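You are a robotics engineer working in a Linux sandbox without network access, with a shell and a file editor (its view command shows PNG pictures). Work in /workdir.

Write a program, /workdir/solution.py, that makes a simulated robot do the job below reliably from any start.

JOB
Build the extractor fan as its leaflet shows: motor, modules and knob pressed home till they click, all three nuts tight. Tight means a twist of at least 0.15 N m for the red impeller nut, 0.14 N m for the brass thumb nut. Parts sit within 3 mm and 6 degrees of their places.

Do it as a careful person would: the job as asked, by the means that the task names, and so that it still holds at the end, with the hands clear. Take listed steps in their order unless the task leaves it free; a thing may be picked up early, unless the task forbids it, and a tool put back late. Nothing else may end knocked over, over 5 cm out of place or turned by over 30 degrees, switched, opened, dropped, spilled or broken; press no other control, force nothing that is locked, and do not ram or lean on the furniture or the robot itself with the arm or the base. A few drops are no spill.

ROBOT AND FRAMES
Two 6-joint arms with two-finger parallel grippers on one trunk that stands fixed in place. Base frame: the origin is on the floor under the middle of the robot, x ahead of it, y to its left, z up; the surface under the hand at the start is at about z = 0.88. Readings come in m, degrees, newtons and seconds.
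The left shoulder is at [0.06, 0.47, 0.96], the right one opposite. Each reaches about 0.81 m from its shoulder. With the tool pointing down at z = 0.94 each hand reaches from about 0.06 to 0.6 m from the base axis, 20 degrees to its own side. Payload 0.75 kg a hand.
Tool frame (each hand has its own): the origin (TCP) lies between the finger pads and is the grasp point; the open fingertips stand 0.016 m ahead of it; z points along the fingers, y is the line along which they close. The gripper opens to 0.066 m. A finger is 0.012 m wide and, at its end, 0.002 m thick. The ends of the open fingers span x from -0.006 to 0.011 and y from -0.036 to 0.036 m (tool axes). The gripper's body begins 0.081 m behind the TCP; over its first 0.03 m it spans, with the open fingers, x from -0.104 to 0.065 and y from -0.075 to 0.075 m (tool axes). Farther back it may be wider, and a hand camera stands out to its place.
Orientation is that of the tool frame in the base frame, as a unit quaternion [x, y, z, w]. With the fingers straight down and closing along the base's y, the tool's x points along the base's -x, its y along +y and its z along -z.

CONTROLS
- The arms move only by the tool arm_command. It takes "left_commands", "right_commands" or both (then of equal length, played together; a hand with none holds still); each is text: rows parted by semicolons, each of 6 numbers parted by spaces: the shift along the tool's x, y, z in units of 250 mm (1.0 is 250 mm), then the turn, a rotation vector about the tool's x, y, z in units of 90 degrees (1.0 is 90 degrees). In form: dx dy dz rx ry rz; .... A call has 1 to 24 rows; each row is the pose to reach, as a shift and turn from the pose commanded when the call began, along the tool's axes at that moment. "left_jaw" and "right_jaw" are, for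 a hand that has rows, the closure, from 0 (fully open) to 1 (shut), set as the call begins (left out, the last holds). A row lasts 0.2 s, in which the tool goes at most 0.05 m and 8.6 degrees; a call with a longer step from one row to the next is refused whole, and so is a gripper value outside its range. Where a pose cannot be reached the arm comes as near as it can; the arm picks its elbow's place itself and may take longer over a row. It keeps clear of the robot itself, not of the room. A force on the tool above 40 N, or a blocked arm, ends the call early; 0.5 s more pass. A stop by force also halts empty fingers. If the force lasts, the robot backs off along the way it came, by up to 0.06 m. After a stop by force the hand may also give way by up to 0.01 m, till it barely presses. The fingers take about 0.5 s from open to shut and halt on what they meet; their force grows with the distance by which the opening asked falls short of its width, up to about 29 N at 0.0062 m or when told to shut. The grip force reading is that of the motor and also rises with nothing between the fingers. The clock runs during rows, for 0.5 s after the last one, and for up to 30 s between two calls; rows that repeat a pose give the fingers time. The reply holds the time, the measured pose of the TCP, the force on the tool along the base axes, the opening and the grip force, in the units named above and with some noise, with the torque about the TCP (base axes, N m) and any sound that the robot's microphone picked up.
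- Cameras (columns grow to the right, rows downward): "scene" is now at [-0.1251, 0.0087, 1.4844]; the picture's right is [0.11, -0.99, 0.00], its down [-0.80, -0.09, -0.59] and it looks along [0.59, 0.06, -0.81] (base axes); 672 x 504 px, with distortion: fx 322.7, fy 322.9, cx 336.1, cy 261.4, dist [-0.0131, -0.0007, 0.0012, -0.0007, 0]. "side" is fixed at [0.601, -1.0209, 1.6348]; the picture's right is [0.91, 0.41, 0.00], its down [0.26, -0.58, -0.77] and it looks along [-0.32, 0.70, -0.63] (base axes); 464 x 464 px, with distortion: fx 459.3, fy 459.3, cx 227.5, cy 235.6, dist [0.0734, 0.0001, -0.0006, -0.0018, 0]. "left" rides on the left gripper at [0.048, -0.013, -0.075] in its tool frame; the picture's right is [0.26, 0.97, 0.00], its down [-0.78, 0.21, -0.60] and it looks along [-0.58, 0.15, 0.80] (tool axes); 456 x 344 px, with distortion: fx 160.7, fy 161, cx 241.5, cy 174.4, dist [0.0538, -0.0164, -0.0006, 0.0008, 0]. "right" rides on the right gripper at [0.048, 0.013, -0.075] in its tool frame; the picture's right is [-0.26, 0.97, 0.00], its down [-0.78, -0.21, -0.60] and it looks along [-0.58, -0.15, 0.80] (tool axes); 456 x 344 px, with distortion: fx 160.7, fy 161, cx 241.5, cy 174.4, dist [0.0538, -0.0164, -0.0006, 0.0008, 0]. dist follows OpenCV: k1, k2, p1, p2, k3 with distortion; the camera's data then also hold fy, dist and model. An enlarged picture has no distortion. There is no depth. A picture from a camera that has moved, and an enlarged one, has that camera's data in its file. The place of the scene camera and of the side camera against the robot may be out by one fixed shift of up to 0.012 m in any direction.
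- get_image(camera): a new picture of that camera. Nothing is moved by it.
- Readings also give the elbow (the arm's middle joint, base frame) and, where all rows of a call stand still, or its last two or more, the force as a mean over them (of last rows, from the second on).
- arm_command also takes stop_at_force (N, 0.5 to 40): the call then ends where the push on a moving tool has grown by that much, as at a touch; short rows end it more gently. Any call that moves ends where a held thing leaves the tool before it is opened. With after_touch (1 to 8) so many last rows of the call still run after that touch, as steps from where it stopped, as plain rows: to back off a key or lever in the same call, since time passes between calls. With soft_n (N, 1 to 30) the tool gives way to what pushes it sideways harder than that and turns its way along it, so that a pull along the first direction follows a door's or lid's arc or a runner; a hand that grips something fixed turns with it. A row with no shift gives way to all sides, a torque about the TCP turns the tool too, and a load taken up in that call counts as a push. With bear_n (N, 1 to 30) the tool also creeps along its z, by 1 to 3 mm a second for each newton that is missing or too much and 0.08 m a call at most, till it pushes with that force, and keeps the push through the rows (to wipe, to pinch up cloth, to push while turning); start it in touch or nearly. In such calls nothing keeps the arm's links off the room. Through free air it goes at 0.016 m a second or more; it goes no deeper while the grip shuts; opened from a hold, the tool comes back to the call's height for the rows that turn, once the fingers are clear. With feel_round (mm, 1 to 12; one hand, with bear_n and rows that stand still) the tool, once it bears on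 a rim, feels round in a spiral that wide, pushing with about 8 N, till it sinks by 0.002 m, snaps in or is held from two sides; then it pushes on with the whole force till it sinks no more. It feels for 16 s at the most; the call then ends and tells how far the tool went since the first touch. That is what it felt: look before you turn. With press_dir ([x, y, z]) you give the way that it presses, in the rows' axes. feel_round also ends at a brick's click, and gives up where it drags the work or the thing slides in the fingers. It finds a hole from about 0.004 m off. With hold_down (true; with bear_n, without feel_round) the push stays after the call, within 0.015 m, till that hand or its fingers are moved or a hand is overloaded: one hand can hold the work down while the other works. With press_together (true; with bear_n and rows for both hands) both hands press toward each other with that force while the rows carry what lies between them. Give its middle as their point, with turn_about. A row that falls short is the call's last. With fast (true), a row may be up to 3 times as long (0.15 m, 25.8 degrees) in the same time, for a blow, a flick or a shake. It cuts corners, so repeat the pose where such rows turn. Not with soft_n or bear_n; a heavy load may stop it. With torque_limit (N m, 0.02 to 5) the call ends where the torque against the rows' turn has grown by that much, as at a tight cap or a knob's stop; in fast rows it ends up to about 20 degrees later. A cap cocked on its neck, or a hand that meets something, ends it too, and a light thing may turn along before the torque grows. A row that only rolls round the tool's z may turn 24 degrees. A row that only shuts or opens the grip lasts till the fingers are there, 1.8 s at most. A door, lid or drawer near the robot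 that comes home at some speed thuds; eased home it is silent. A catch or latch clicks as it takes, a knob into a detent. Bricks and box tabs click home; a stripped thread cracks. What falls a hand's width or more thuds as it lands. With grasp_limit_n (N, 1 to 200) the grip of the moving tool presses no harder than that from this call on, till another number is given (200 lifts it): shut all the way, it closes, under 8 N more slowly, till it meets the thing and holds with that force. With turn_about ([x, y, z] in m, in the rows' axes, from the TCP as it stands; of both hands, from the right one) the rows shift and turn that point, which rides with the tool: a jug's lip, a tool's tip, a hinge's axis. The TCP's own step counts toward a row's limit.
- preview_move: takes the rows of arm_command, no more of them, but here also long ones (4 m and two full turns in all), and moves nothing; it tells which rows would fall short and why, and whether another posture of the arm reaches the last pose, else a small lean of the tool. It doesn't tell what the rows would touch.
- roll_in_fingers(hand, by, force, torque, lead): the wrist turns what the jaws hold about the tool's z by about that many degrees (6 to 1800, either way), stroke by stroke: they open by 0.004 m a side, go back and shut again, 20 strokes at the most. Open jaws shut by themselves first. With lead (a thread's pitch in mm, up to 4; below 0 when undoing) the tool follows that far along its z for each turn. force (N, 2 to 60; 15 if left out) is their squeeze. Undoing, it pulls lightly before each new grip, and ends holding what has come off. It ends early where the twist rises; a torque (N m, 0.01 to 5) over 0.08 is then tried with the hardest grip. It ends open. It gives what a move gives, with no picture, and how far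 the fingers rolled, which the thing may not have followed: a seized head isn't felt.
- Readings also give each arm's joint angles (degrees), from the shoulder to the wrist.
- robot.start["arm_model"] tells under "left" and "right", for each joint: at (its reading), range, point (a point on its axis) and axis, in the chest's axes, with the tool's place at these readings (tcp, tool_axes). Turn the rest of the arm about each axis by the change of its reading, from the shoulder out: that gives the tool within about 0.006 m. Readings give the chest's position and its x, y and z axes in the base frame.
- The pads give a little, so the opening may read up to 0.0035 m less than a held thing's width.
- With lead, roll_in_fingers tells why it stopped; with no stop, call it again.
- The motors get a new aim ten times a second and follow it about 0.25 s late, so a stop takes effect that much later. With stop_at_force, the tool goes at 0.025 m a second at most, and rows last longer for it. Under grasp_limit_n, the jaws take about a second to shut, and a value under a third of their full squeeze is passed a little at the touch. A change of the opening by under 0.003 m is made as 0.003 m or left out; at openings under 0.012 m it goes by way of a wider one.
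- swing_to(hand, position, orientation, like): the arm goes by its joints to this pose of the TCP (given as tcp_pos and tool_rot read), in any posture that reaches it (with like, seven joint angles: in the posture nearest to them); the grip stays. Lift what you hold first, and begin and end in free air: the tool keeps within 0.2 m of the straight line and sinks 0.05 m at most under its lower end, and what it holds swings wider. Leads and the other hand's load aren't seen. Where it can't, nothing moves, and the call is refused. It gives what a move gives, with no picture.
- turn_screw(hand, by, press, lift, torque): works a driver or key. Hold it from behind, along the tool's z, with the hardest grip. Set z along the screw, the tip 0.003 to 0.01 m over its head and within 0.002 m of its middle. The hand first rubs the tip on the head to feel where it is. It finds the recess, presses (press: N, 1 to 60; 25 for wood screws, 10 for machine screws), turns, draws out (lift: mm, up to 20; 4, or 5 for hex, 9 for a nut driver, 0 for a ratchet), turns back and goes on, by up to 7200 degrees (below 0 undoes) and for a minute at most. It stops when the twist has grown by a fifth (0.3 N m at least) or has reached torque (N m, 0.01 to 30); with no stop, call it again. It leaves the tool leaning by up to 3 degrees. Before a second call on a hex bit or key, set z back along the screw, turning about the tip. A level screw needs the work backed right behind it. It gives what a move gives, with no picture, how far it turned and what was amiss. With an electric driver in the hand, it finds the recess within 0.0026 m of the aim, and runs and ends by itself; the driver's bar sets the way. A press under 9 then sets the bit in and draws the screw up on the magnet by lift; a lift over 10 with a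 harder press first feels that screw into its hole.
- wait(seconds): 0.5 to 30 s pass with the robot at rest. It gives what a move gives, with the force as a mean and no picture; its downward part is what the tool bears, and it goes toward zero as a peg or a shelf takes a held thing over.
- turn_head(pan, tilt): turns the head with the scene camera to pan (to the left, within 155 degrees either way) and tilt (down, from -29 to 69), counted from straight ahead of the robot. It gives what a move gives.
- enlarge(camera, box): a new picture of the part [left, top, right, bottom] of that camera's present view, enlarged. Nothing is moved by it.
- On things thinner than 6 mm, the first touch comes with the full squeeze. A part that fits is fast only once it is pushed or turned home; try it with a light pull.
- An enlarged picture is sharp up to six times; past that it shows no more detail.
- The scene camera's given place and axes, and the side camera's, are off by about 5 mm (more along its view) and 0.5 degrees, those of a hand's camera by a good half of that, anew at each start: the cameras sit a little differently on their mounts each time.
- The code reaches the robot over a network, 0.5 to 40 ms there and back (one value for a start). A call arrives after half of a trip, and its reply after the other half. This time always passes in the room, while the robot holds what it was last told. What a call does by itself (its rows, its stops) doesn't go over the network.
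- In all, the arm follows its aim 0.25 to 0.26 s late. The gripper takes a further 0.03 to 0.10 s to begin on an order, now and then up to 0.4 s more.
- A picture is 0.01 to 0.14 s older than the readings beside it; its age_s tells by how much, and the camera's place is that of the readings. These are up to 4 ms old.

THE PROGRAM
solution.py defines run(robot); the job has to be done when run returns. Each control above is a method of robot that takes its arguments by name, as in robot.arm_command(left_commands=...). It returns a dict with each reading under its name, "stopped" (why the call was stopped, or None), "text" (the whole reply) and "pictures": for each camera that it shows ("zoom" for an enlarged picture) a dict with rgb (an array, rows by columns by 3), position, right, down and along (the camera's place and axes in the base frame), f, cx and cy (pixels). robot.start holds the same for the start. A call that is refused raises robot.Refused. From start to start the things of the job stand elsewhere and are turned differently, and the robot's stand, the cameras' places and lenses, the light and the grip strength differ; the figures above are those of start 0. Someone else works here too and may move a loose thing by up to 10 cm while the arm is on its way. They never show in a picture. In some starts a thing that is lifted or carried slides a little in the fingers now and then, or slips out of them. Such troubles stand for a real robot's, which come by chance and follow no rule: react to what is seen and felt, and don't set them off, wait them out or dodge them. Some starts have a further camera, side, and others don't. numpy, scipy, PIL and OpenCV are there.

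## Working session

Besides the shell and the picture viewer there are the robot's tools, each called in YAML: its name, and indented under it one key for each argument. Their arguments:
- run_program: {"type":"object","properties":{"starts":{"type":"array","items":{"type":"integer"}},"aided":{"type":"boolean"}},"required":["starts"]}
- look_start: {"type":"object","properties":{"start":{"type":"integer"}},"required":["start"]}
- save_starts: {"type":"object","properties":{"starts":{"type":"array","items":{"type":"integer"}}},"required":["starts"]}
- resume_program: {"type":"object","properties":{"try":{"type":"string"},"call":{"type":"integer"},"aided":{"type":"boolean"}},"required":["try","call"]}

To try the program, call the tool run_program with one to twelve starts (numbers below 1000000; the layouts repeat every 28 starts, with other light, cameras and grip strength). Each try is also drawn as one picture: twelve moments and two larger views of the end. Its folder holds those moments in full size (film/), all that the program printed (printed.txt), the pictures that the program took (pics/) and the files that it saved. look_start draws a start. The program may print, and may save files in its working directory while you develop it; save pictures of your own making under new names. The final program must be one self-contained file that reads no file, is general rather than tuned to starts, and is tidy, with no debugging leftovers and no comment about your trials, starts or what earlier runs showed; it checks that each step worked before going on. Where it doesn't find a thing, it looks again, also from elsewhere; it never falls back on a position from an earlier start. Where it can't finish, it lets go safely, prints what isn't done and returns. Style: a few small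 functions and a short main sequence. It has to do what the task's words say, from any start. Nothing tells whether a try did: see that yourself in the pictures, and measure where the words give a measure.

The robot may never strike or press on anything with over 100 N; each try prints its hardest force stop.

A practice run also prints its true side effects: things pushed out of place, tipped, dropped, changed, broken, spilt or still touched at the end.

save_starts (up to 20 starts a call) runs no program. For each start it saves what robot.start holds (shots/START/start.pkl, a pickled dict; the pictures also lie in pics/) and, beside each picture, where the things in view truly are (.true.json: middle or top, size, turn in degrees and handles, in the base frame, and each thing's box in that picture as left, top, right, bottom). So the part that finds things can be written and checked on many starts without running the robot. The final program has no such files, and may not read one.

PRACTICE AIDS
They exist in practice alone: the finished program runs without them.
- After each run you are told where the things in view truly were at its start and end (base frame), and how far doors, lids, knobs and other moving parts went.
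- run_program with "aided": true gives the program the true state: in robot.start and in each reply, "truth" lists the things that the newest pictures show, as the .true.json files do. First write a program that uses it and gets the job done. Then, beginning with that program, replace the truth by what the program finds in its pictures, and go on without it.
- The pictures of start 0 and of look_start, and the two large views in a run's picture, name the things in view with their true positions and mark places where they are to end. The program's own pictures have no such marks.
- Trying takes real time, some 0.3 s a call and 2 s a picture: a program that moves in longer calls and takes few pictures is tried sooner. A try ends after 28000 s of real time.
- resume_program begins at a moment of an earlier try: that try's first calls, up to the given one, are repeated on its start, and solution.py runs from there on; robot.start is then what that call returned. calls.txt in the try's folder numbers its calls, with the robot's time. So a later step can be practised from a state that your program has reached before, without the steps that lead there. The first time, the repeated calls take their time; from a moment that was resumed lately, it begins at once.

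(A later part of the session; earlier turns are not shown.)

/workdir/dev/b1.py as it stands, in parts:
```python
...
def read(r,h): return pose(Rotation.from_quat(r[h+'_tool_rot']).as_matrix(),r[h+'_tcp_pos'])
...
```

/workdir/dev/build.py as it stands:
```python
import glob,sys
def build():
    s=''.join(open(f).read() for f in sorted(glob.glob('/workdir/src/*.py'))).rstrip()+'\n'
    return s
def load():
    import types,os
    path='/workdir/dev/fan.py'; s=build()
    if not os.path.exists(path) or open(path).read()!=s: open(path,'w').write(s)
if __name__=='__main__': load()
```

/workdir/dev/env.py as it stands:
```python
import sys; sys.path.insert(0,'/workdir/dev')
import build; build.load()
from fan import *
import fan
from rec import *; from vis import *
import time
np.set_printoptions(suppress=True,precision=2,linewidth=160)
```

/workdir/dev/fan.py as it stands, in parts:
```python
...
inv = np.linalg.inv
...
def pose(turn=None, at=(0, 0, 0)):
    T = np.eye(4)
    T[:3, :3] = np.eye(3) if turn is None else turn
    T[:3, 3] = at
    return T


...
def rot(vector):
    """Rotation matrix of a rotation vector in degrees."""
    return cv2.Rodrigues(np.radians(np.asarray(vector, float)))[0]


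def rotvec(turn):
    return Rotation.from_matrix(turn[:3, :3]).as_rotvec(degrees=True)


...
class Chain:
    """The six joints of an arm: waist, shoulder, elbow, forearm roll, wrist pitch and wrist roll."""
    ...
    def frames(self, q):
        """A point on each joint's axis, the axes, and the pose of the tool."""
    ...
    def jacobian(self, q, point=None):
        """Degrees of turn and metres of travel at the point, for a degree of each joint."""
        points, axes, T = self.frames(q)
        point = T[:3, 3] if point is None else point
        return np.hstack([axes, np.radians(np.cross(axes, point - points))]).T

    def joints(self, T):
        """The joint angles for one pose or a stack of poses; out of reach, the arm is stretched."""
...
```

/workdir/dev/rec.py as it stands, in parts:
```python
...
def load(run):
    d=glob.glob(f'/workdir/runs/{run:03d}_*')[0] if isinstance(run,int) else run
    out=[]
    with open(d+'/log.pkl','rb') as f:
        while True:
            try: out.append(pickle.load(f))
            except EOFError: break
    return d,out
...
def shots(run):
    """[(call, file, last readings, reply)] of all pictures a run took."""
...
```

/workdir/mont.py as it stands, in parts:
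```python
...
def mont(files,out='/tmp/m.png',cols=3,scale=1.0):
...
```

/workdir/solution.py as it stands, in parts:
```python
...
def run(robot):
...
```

```bash
cd /workdir; cat > /tmp/c.py <<'E'
exec(open('/workdir/dev/env.py').read())
from b1 import *
import pickle
for run in('runs/008_start0','runs/008_start5'):
  d,log=load(run)
  for h,lg in zip(('left','right'),pickle.load(open(run+'/arm.pkl','rb'))):
    k=Chain(log[0][3]['arm_model'][h],np.array(log[0][3]['chest position']))
    E=[];TQ=[];DQ=[];Q=[];prev=None
    for C,r in lg:
        q=k.joints(read(r,h));qc=k.joints(C);J=k.jacobian(q)
        tq=J[:3].T@np.array(r[h+'_moment'])+np.degrees(J[3:]).T@np.array(r[h+'_wrist_force'])
        E.append(qc-q);TQ.append(tq);DQ.append(q-prev if prev is not None else q*0);prev=q;Q.append(q)
    E,TQ,DQ,Q=map(np.array,(E,TQ,DQ,Q))
    print(run[-1],h)
    for j in range(6):
        A=np.c_[TQ[:,j],np.ones(len(E))];x=np.linalg.lstsq(A,E[:,j],rcond=None)[0]
        p,m=DQ[:,j]>.2,DQ[:,j]<-.2
        print('  j%d lead=%.3f*tq+%.2f res %.2f | fwd lead %.2f+-%.2f tq %.2f | back %.2f+-%.2f tq %.2f'%(j,*x,(A@x-E[:,j]).std(),E[p,j].mean(),E[p,j].std(),TQ[p,j].mean(),E[m,j].mean(),E[m,j].std(),TQ[m,j].mean()))
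    if run[-1]=='0' and h=='left':
        for e,t,dq in list(zip(E,TQ,DQ))[-26:]: print('   dq',dq,'lead',e,'tq',t)
E
python3 /tmp/c.py; python3 - <<'E'
import sys;sys.path.insert(0,'/workdir/dev');sys.path.insert(0,'/workdir')
from rec import *;from mont import mont
s=shots('/workdir/runs/008_start0');mont([x[1] for x in s[:8:2]]+[x[1] for x in s[8:13]],cols=3,scale=.9)
E
```

```text
0 left
  j0 lead=-0.312*tq+-0.15 res 0.19 | fwd lead 0.03+-0.16 tq -0.36 | back -0.28+-0.14 tq 0.28
  j1 lead=0.337*tq+-0.36 res 0.60 | fwd lead 0.65+-0.25 tq 1.48 | back -1.02+-0.28 tq -0.39
  j2 lead=-0.101*tq+-0.02 res 0.24 | fwd lead 0.50+-0.10 tq -4.63 | back -0.63+-0.27 tq 5.28
  j3 lead=-0.686*tq+0.08 res 0.25 | fwd lead 0.21+-0.21 tq -0.21 | back -0.07+-0.32 tq 0.19
  j4 lead=-0.056*tq+-0.05 res 0.28 | fwd lead 0.21+-0.19 tq -0.43 | back -0.38+-0.17 tq 2.22
  j5 lead=-3.116*tq+-0.10 res 0.27 | fwd lead 0.01+-0.23 tq -0.03 | back -0.27+-0.31 tq 0.04
   dq [ 16.37 -37.21  49.87  -0.28  11.91 -59.62] lead [ 0.09 -0.97  0.5   0.26  0.42 -0.22] tq [-0.57 -0.47 -4.71 -0.33 -3.12  0.06]
   dq [ 0.46 -0.4   0.4   0.46  0.85  0.39] lead [ 0.13 -1.07  0.6   0.3   0.07 -0.11] tq [-0.03  0.08 -3.56 -0.12 -2.66  0.  ]
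   dq [ 0.57 -0.69  0.72  0.28  0.29  0.52] lead [ 0.07 -0.88  0.38  0.52  0.27 -0.13] tq [-0.42 -0.41 -4.82 -0.41 -3.12 -0.05]
   dq [ 0.63 -0.44  0.45  0.62  0.4   0.64] lead [-0.06 -0.93  0.43  0.4   0.38 -0.27] tq [-0.66 -0.26 -4.85 -0.49 -3.3  -0.04]
   dq [ 0.42 -0.59  0.48  0.47  0.59  0.36] lead [ 0.02 -0.84  0.46  0.43  0.29 -0.13] tq [-0.26 -0.47 -4.79 -0.27 -3.11 -0.09]
   dq [ 1.09 -0.96  0.96  0.95  1.04  1.01] lead [-0.07 -0.88  0.5   0.48  0.25 -0.14] tq [-0.36 -0.23 -4.43 -0.26 -3.01 -0.03]
   dq [-0.11  0.04  0.01 -0.23 -0.11 -0.08] lead [-0.46 -0.42 -0.02  0.21 -0.15 -0.56] tq [ 0.15  0.19 -1.76  0.32 -0.95  0.06]
   dq [-0.47 -0.01 -0.01 -0.41 -0.3  -0.42] lead [-0.49  0.09 -0.5   0.12 -0.34 -0.64] tq [0.44 1.3  3.49 0.35 1.64 0.02]
   dq [-0.64 -0.01 -0.49 -0.37 -0.41 -0.73] lead [-0.35  0.6  -0.52 -0.01 -0.43 -0.41] tq [0.26 1.12 4.66 0.25 2.57 0.05]
   dq [-0.53  0.27 -0.31 -0.49 -0.79 -0.47] lead [-0.32  0.83 -0.7  -0.03 -0.14 -0.44] tq [0.31 1.08 5.09 0.29 2.91 0.03]
   dq [-0.31  0.64 -0.67 -0.75 -0.31 -0.2 ] lead [-0.51  0.69 -0.54  0.22 -0.33 -0.74] tq [0.25 1.18 4.85 0.31 2.68 0.05]
   dq [-0.66  0.32 -0.27 -0.28 -0.72 -1.09] lead [-0.35  0.87 -0.76  0.   -0.11 -0.15] tq [0.44 1.18 5.08 0.4  2.82 0.04]
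   dq [-0.86  1.09 -1.19 -0.99 -0.59 -0.82] lead [-0.49  0.78 -0.57 -0.01 -0.52 -0.33] tq [0.22 1.36 5.06 0.3  2.74 0.04]
   dq [-16.31  30.4  -39.72   1.08   0.2    0.52] lead [-0.27  0.8  -0.98 -0.09 -0.01  0.15] tq [ 0.1   2.27  6.25 -0.03  4.07 -0.05]
   dq [ 0.24  0.3  -0.49  0.06  0.4   0.86] lead [-0.01  0.    0.01  0.35  0.09 -0.2 ] tq [-0.14 -0.31  0.64 -0.12  0.5  -0.  ]
   dq [ 0.34 -0.05  0.1   0.62  0.65  0.4 ] lead [ 0.15 -0.45  0.41  0.23 -0.07 -0.11] tq [-0.39 -0.94 -1.88 -0.27 -1.27 -0.06]
   dq [ 0.44 -0.01  0.23  0.75  0.52  0.09] lead [ 0.21 -0.94  0.68 -0.02 -0.09  0.3 ] tq [-0.3  -1.27 -4.38 -0.19 -3.2  -0.05]
   dq [ 0.67 -0.08  0.85  0.24  0.12  0.75] lead [ 0.04 -1.36  0.33  0.23  0.29  0.06] tq [-0.7  -1.51 -5.86 -0.32 -4.31 -0.04]
   dq [ 0.94 -0.69  0.93  1.03  1.1   1.04] lead [ 0.11 -1.67  0.4   0.2   0.19  0.01] tq [-0.66 -0.59 -5.89 -0.25 -4.74 -0.01]
   dq [-0.19  0.06 -0.05 -0.09 -0.29 -0.34] lead [-0.2  -1.23 -0.05 -0.21 -0.02 -0.14] tq [ 0.07  0.62 -1.82  0.12 -1.95 -0.  ]
   dq [-0.52 -0.11  0.11 -0.36 -0.16 -0.51] lead [-0.18 -0.62 -0.66 -0.34 -0.36 -0.14] tq [0.35 3.67 4.95 0.15 2.38 0.03]
   dq [-0.47  0.09 -0.73 -0.54 -0.25 -0.53] lead [-0.21 -0.21 -0.43 -0.3  -0.61 -0.1 ] tq [0.46 2.51 5.09 0.26 3.16 0.08]
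   dq [-0.59  0.01 -0.36 -0.35 -0.6  -0.68] lead [-0.12  0.28 -0.57 -0.45 -0.52  0.08] tq [0.29 2.23 5.91 0.18 4.01 0.05]
   dq [-0.57  0.22 -0.48 -0.38 -0.59 -0.75] lead [-0.05  0.56 -0.59 -0.57 -0.42  0.33] tq [0.14 2.1  6.08 0.15 4.21 0.07]
   dq [-0.24  0.39 -0.34 -1.03 -0.55  0.19] lead [-0.31  0.67 -0.75 -0.04 -0.37 -0.36] tq [0.29 2.42 6.29 0.19 4.21 0.03]
   dq [-1.23  0.94 -0.86 -0.43 -1.07 -1.5 ] lead [-0.09  0.73 -0.89 -0.61 -0.3   0.14] tq [0.18 2.69 6.98 0.23 4.75 0.04]
0 right
  j0 lead=-0.110*tq+0.13 res 0.21 | fwd lead 0.28+-0.21 tq -0.09 | back 0.08+-0.20 tq 0.32
  j1 lead=0.024*tq+0.01 res 0.74 | fwd lead 0.87+-0.13 tq 1.15 | back -0.77+-0.30 tq 0.49
  j2 lead=-0.101*tq+-0.22 res 0.28 | fwd lead 0.16+-0.21 tq -3.66 | back -0.67+-0.21 tq 3.87
  j3 lead=-0.561*tq+-0.19 res 0.28 | fwd lead -0.26+-0.33 tq -0.06 | back -0.30+-0.27 tq 0.09
  j4 lead=-0.067*tq+0.14 res 0.35 | fwd lead 0.48+-0.15 tq -0.52 | back -0.21+-0.21 tq 0.94
  j5 lead=-3.732*tq+0.14 res 0.29 | fwd lead 0.32+-0.32 tq -0.04 | back -0.05+-0.27 tq 0.03
5 left
  j0 lead=-0.319*tq+-0.10 res 0.20 | fwd lead 0.07+-0.17 tq -0.36 | back -0.25+-0.19 tq 0.35
  j1 lead=0.301*tq+-0.37 res 0.60 | fwd lead 0.50+-0.26 tq 1.36 | back -1.03+-0.41 tq -0.35
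  j2 lead=-0.083*tq+0.05 res 0.42 | fwd lead 0.44+-0.30 tq -4.42 | back -0.51+-0.36 tq 5.09
  j3 lead=-0.632*tq+0.10 res 0.25 | fwd lead 0.11+-0.37 tq -0.10 | back -0.01+-0.24 tq 0.20
  j4 lead=-0.051*tq+-0.08 res 0.37 | fwd lead 0.30+-0.20 tq -0.20 | back -0.43+-0.19 tq 2.35
  j5 lead=-3.153*tq+-0.08 res 0.24 | fwd lead 0.09+-0.15 tq -0.03 | back -0.25+-0.27 tq 0.04
5 right
  j0 lead=-0.216*tq+0.21 res 0.26 | fwd lead 0.28+-0.26 tq -0.04 | back 0.18+-0.31 tq 0.16
  j1 lead=0.106*tq+-0.12 res 0.87 | fwd lead 0.92+-0.19 tq 0.83 | back -0.66+-0.38 tq 0.51
  j2 lead=-0.093*tq+-0.30 res 0.30 | fwd lead 0.05+-0.26 tq -3.77 | back -0.64+-0.27 tq 3.29
  j3 lead=-0.285*tq+-0.33 res 0.31 | fwd lead -0.26+-0.37 tq -0.13 | back -0.41+-0.27 tq 0.06
  j4 lead=-0.021*tq+0.12 res 0.38 | fwd lead 0.41+-0.26 tq -0.76 | back -0.16+-0.20 tq 0.92
  j5 lead=-3.188*tq+0.27 res 0.41 | fwd lead 0.51+-0.37 tq -0.03 | back 0.17+-0.38 tq 0.02
```

View /tmp/m.png

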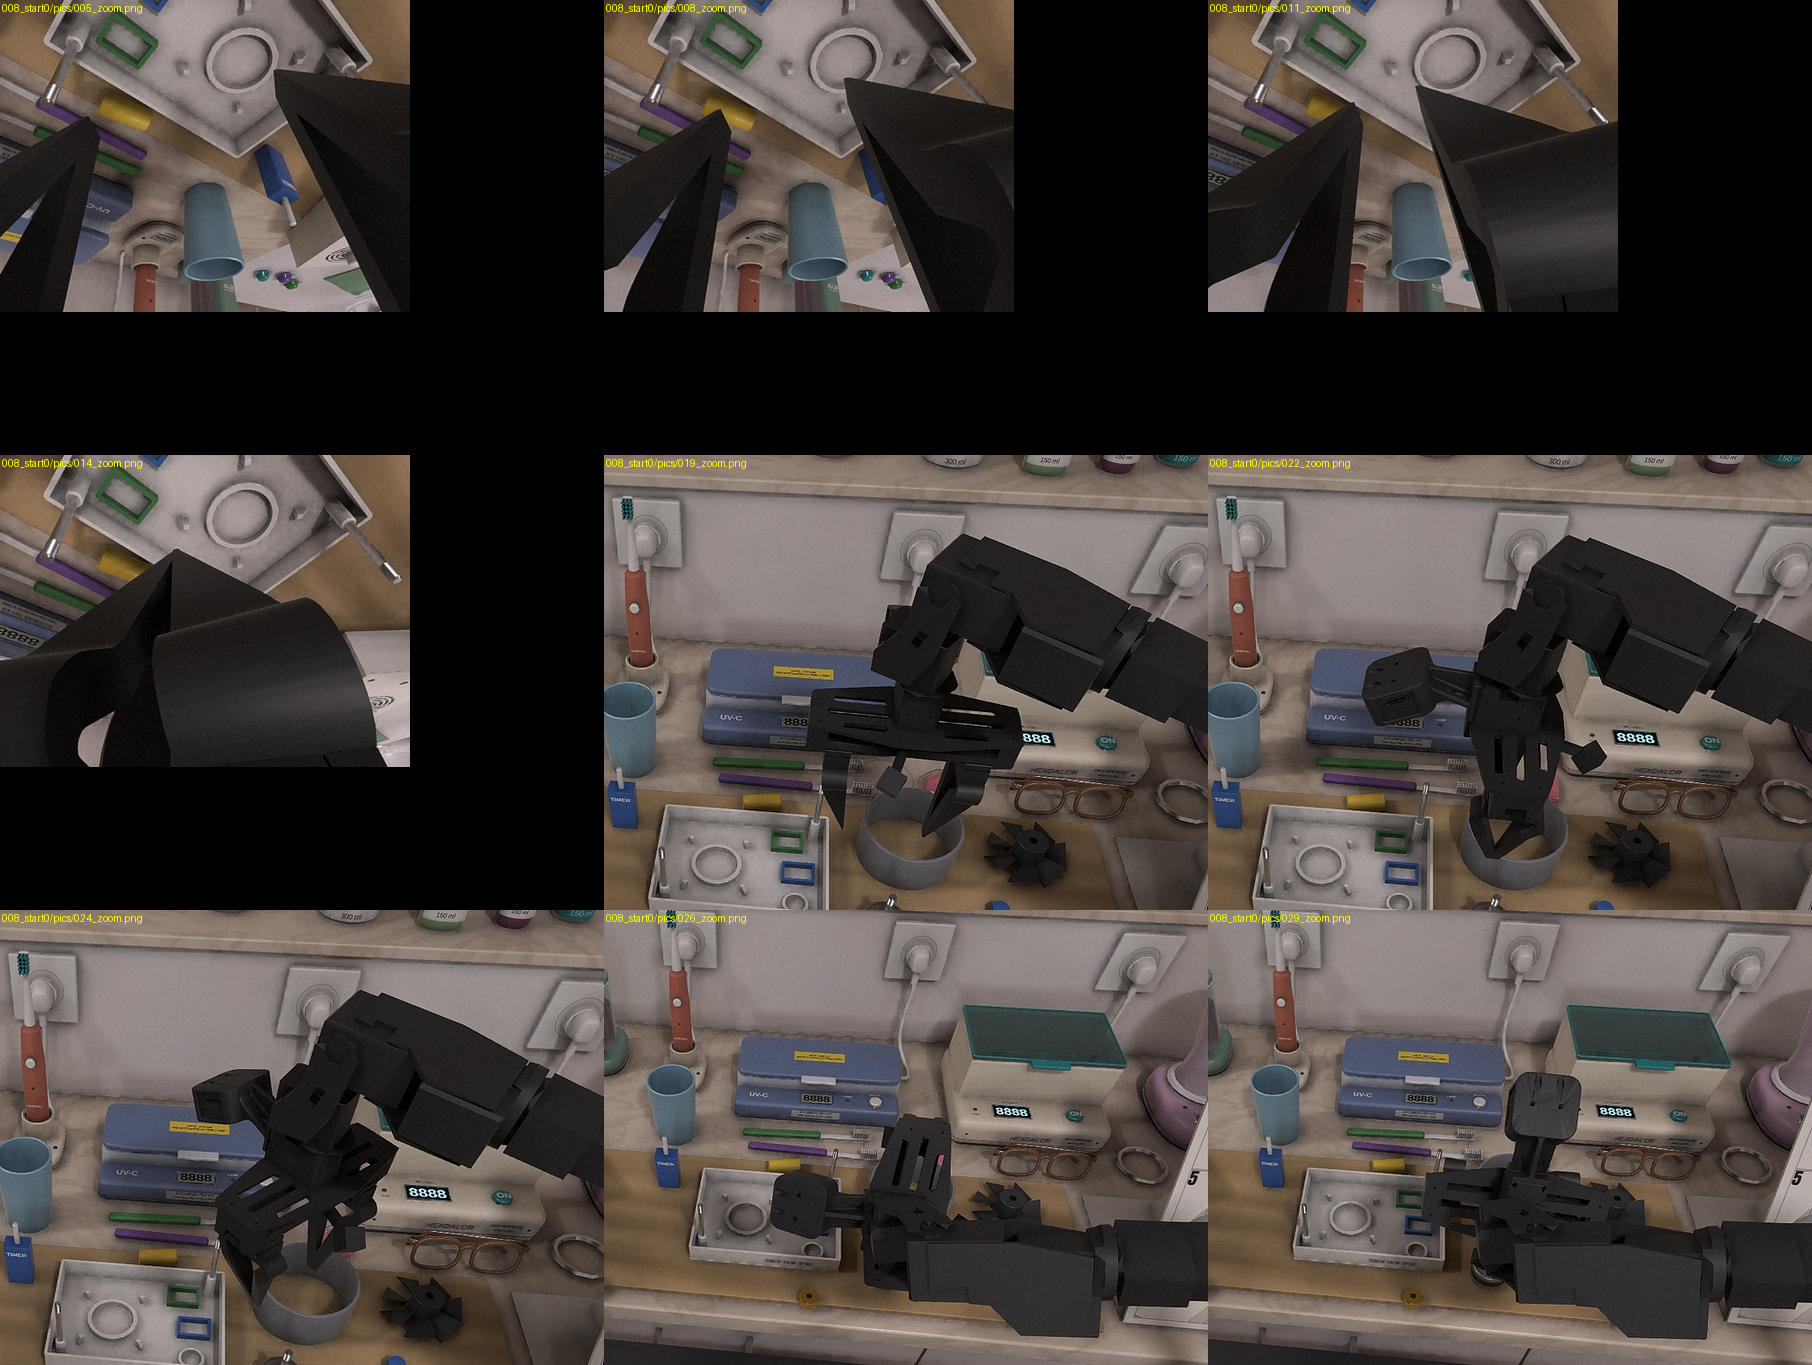

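```bash
cd /workdir; cat > /tmp/c.py <<'E'
exec(open('/workdir/dev/env.py').read())
from b1 import *
import pickle
from scipy.optimize import least_squares
for h in('left','right'):
  Ms=[];C=[]
  for run in('runs/008_start0','runs/008_start5','runs/007_start0','runs/007_start5'):
    for n,f,last,r,kw in shots(run):
        if kw['camera']==h:
            p=list(r['pictures'].values())[0];T=pose(Rotation.from_matrix(np.c_[p['right'],p['down'],p['along']]).as_matrix(),p['position'])
            Ms.append(inv(read(last,h))@T);C.append((run,T,last))
  t=np.array([m[:3,3] for m in Ms])*1000;rv=np.array([rotvec(m) for m in Ms])
  print(h,t.mean(0),t.std(0),rv.mean(0),rv.std(0))
  for run in('runs/008_start0','runs/008_start5'): print('  ',t[[c[0]==run for c in C]].mean(0),rv[[c[0]==run for c in C]].mean(0))
  mount=pose(rot(rv.mean(0)),t.mean(0)/1000)
  k=Chain(load('runs/008_start0')[1][0][3]['arm_model'][h],np.array([0,0,.96]));k.upper=np.hypot(.3,.06);k.fore=.3;k.hand=.1998;k.crook=np.degrees(np.arctan(.2))
  Q=np.array([k.joints(T@inv(mount)) for _,T,_ in C]);Qr=np.array([l[h+'_joint angles'] for _,T,l in C])[:,[0,1,3,4,5,6]]
  print(' quant',[round(abs(np.exp(2j*np.pi*Q[:,j]/(360/4096)).mean()),2) for j in range(6)],(np.abs(Q)-np.abs(Qr)).std(0))
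for run in('runs/008_start0','runs/008_start5'):
  d,log=load(run)
  for h,lg in zip(('left','right'),pickle.load(open(run+'/arm.pkl','rb'))):
    k=Chain(log[0][3]['arm_model'][h],np.array(log[0][3]['chest position']))
    E=[];T1=[];T2=[];T3=[];DQ=[];prev=None
    for C,r in lg:
        M=read(r,h);q=k.joints(M);qc=k.joints(C);pts,ax,_=k.frames(q);F=np.array(r[h+'_wrist_force']);Mo=np.array(r[h+'_moment'])
        T1.append((np.cross(pts[4]-pts,F)*ax).sum(1));T2.append(ax@Mo);T3.append((np.cross(M[:3,3]-pts[4],F)*ax).sum(1));E.append(qc-q)
    E,T1,T2,T3=map(np.array,(E,T1,T2,T3));print(run,h)
    for j in range(6):
        A=np.c_[T1[:,j],T2[:,j],T3[:,j],np.ones(len(E))];x=np.linalg.lstsq(A,E[:,j],rcond=None)[0];print('  ',j,x,(A@x-E[:,j]).std().round(2),E[:,j].std().round(2))
E
python3 /tmp/c.py
```

```text
left [ 49.29 -13.29 -75.55] [0.23 0.19 0.14] [-31.11 -24.    72.48] [0.07 0.09 0.09]
   [ 49.27 -13.3  -75.56] [-31.1  -23.91  72.54]
   [ 49.39 -13.31 -75.5 ] [-31.14 -24.08  72.4 ]
 quant [np.float64(0.05), np.float64(0.15), np.float64(0.03), np.float64(0.12), np.float64(0.11), np.float64(0.17)] [0.04 0.1  0.11 0.07 0.1  0.09]
right [ 48.52  12.46 -74.7 ] [0.22 0.19 0.2 ] [-25.68 -33.39 100.89] [0.1  0.09 0.08]
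   [ 48.5   12.47 -74.7 ] [-25.77 -33.4  100.95]
   [ 48.56  12.43 -74.68] [-25.63 -33.38 100.85]
 quant [np.float64(0.08), np.float64(0.12), np.float64(0.04), np.float64(0.23), np.float64(0.02), np.float64(0.04)] [0.04 0.15 0.22 0.06 0.16 0.06]
runs/008_start0 left
   0 [-0.32  0.95  0.04 -0.14] 0.18 0.22
   1 [-0.37 -0.1   0.   -0.03] 0.25 0.75
   2 [-0.32 -0.18  0.03  0.03] 0.17 0.53
   3 [ 0.   -0.47 -0.77  0.08] 0.25 0.29
   4 [ 0.   -0.92 -0.01 -0.09] 0.18 0.33
   5 [ 0.   -3.12 -0.   -0.1 ] 0.27 0.3
runs/008_start0 right
   0 [-0.15  0.84  0.04  0.12] 0.2 0.22
   1 [-0.3  -0.3   0.08  0.15] 0.21 0.74
   2 [-0.34 -0.29  0.06 -0.14] 0.18 0.46
   3 [ 0.   -0.7  -0.54 -0.19] 0.28 0.31
   4 [ 0.   -0.77 -0.02  0.14] 0.21 0.38
   5 [ 0.   -3.73 -0.    0.14] 0.29 0.33
runs/008_start5 left
   0 [-0.54 -0.2   1.19 -0.09] 0.19 0.24
   1 [-0.34 -0.23 -0.02 -0.17] 0.34 0.7
   2 [-0.31 -0.08  0.04  0.07] 0.38 0.55
   3 [ 0.   -0.32 -0.74  0.1 ] 0.25 0.29
   4 [ 0.   -0.81 -0.01 -0.11] 0.26 0.4
   5 [ 0.   -3.15 -0.   -0.08] 0.24 0.28
runs/008_start5 right
   0 [-0.31  0.28 -0.11  0.2 ] 0.25 0.28
   1 [-0.42 -0.56  0.    0.32] 0.24 0.88
   2 [-0.22  0.09 -0.02 -0.22] 0.27 0.45
   3 [ 0.   -1.09 -0.06 -0.31] 0.3 0.32
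   4 [ 0.   -0.99 -0.    0.14] 0.27 0.39
   5 [-0.   -3.19  0.    0.27] 0.41 0.43
```

```bash
cd /workdir && ls && wc -l src/*.py dev/*.py && ls runs
```

```text
dev
mont.py
pics
runs
shots
solution.py
src
start0
   72 src/a_geom.py
  122 src/b_shape.py
  191 src/d_view.py
   63 src/e_kin.py
   36 dev/b0.py
   35 dev/b1.py
    9 dev/build.py
   32 dev/bundle.py
    7 dev/env.py
  446 dev/fan.py
   43 dev/rec.py
   20 dev/vis.py
 1076 total
002_start0
003_start0
004_start0
005_start0
006_start0
007_start0
007_start5
008_start0
008_start5
```

```bash
cd /workdir && cat src/a_geom.py src/b_shape.py
```

```text
import cv2
import numpy as np
from scipy import ndimage
from scipy.spatial.transform import Rotation

MM = 0.001
X, Y, Z = np.eye(3)
inv = np.linalg.inv
norm = np.linalg.norm


# ---------------------------------------------------------------- poses

def pose(turn=None, at=(0, 0, 0)):
    T = np.eye(4)
    T[:3, :3] = np.eye(3) if turn is None else turn
    T[:3, 3] = at
    return T


def shift(by):
    return pose(at=by)


def rot(vector):
    """Rotation matrix of a rotation vector in degrees."""
    return cv2.Rodrigues(np.radians(np.asarray(vector, float)))[0]


def rotvec(turn):
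    return Rotation.from_matrix(turn[:3, :3]).as_rotvec(degrees=True)


def turn_about(point, vector):
    turn = rot(vector)
    return pose(turn, point - turn @ point)


def apply(T, points):
    return points @ T[:3, :3].T + T[:3, 3]


def unit(v):
    return v / (norm(v, axis=-1, keepdims=True) + 1e-12)


def heading(v):
    return np.degrees(np.arctan2(v[1], v[0]))


def toward(degrees):
    return np.array([np.cos(np.radians(degrees)), np.sin(np.radians(degrees)), 0.0])


def wrap(degrees, period=360):
    return (degrees + period / 2) % period - period / 2


def angle(a, b):
    return np.degrees(np.arctan2(norm(np.cross(a, b)), a @ b))


def swing(a, b):
    """The smallest rotation vector that takes direction a to direction b."""
    return unit(np.cross(a, b)) * angle(a, b)


def between(A, B, share):
    turn = rot(rotvec(B[:3, :3] @ A[:3, :3].T) * share) @ A[:3, :3]
    return pose(turn, A[:3, 3] + (B[:3, 3] - A[:3, 3]) * share)


# ---------------------------------------------------------------- shapes

class Shape:
    """A part in its own frame: solid pieces, and points along the edges that show in pictures.

    It is described in millimetres and kept in metres."""

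    FACES = ((0, 1, 2), (4, 5, 6), (0, 1, 5), (1, 2, 6), (2, 3, 7), (3, 0, 4))

    def __init__(self, spacing=2.0):
        self.spacing = spacing
        self.edges = np.zeros((0, 9))  # point, direction along the edge, direction away from the solid
        self.rods = []
        self.tubes = np.zeros((0, 6))
        self.blocks = np.zeros((0, 6, 4))
        self.corners = np.zeros((0, 3))

    def _mark(self, points, along, away):
        rows = np.hstack(np.broadcast_arrays(points * MM, unit(along), unit(away)))
        self.edges = np.vstack([self.edges, rows])

    def line(self, a, b, away):
        a, b = np.asarray(a, float), np.asarray(b, float)
        n = max(int(norm(b - a) / self.spacing), 1)
        self._mark(a + np.outer((np.arange(n) + 0.5) / n, b - a), b - a, np.asarray(away, float))
        return self

    def circle(self, r, z, at=(0, 0), side=1):
        turns = np.linspace(0, 360, max(int(6.3 * r / self.spacing), 16), endpoint=False)
        out = np.array([toward(a) for a in turns])
        self._mark(out * r + [*at, z], np.cross(Z, out), out * side)
        return self

    def rectangle(self, a, b, z, at=(0, 0), side=1):
        c = np.array([[a, b, 0], [-a, b, 0], [-a, -b, 0], [a, -b, 0]], float)
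        for p, q in zip(c, np.roll(c, -1, 0)):
            self.line(p + [*at, z], q + [*at, z], (p + q) * side)
        return self

    def tube(self, r, z0, z1, at=(0, 0), hole=0, rims=(0, 1), sides=True):
        self.tubes = np.vstack([self.tubes, np.array([*at, z0, z1, r, hole]) * MM])
        ring = np.array([toward(a) for a in range(0, 360, 20)]) * r + [*at, 0]
        self.corners = np.vstack([self.corners, (ring + z0 * Z) * MM, (ring + z1 * Z) * MM])
        if sides:
            self.rods.append(np.array([*at, z0, z1, r]) * MM)
        for z in np.array([z0, z1])[list(rims)]:
            self.circle(r, z, at)
            if hole:
                self.circle(hole, z, at, -1)
        return self

    def block(self, corners, edges=()):
        """A convex piece between two quadrangles; edges are pairs of its corners."""
        c = np.asarray(corners, float)
        planes = []
        for i, j, k in self.FACES:
            n = unit(np.cross(c[j] - c[i], c[k] - c[i]))
            n = n if n @ (c[i] - c.mean(0)) > 0 else -n
            planes.append([*n, (c @ n).max() * MM])
        self.blocks = np.concatenate([self.blocks, [planes]])
        self.corners = np.vstack([self.corners, c * MM])
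        for i, j in edges:
            away, along = (c[i] + c[j]) / 2 - c.mean(0), unit(c[j] - c[i])
            self.line(c[i], c[j], away - along * (away @ along))
        return self

    def slab(self, a, b, z0, z1, at=(0, 0)):
        signs = ((1, 1), (-1, 1), (-1, -1), (1, -1))
        return self.block([[at[0] + i * a, at[1] + j * b, z] for z in (z0, z1) for i, j in signs])

    def box(self, a, b, z0, z1, at=(0, 0), wall=0, inner_foot=True):
        if wall:
            for s in (-1, 1):
                self.slab(wall / 2, b, z0, z1, (at[0] + s * (a - wall / 2), at[1]))
                self.slab(a, wall / 2, z0, z1, (at[0], at[1] + s * (b - wall / 2)))
            for z in (z1, z0)[:1 + inner_foot]:
                self.rectangle(a - wall, b - wall, z, at, -1)
        else:
            self.slab(a, b, z0, z1, at)
        self.rectangle(a, b, z0, at).rectangle(a, b, z1, at)
        for i in (-1, 1):
            for j in (-1, 1):
                x, y = at[0] + i * a, at[1] + j * b
                self.line((x, y, z0), (x, y, z1), (i, j, 0))
        return self

    def edges_from(self, eye):
        """The fixed edges and the outlines of the round pieces, as seen from eye."""
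        rows = [self.edges]
        for x, y, z0, z1, r in self.rods:
            d = eye - [x, y, eye[2]]
            if norm(d) > 1.5 * r:
                n = max(int((z1 - z0) / MM / self.spacing), 2)
                heights = z0 + (np.arange(n) + 0.5) / n * (z1 - z0)
                for s in (-1, 1):
                    out = toward(heading(d) + s * np.degrees(np.arccos(r / norm(d))))
                    points = out * r + [x, y, 0] + np.outer(heights, Z)
                    rows.append(np.hstack(np.broadcast_arrays(points, Z, out)))
        return np.vstack(rows)

    def cuts(self, a, b, grow=-0.05 * MM):
        """Which of the segments from a to b pass through the shape, grown by that much."""
        d = b - a + 1e-9
        hit = np.zeros(len(d), bool)
        if len(self.blocks):
            normals, offsets = self.blocks[..., :3].reshape(-1, 3), self.blocks[..., 3].ravel()
            rate = (d @ normals.T).reshape(len(d), -1, 6)
            t = (offsets + grow - a @ normals.T).reshape(len(d), -1, 6) / rate
            enter = np.where(rate < 0, t, 0).max(2).clip(min=0)
            leave = np.where(rate > 0, t, 1).min(2).clip(max=1)
            hit |= (enter < leave).any(1)
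        if len(self.tubes):
            x, y, z0, z1, r, hole = self.tubes.T
            ta, tb = (z0 - grow - a[:, 2:]) / d[:, 2:], (z1 + grow - a[:, 2:]) / d[:, 2:]
            enter, leave = np.minimum(ta, tb).clip(min=0), np.maximum(ta, tb).clip(max=1)
            px, py, dx, dy = a[:, :1] - x, a[:, 1:2] - y, d[:, :1], d[:, 1:2]
            nearest = np.clip(-(px * dx + py * dy) / (dx * dx + dy * dy), enter, leave)
            near, first, last = (np.hypot(px + t * dx, py + t * dy) for t in (nearest, enter, leave))
            hit |= ((enter < leave) & (near < r + grow) & (np.maximum(first, last) > hole - grow)).any(1)
        return hit
```

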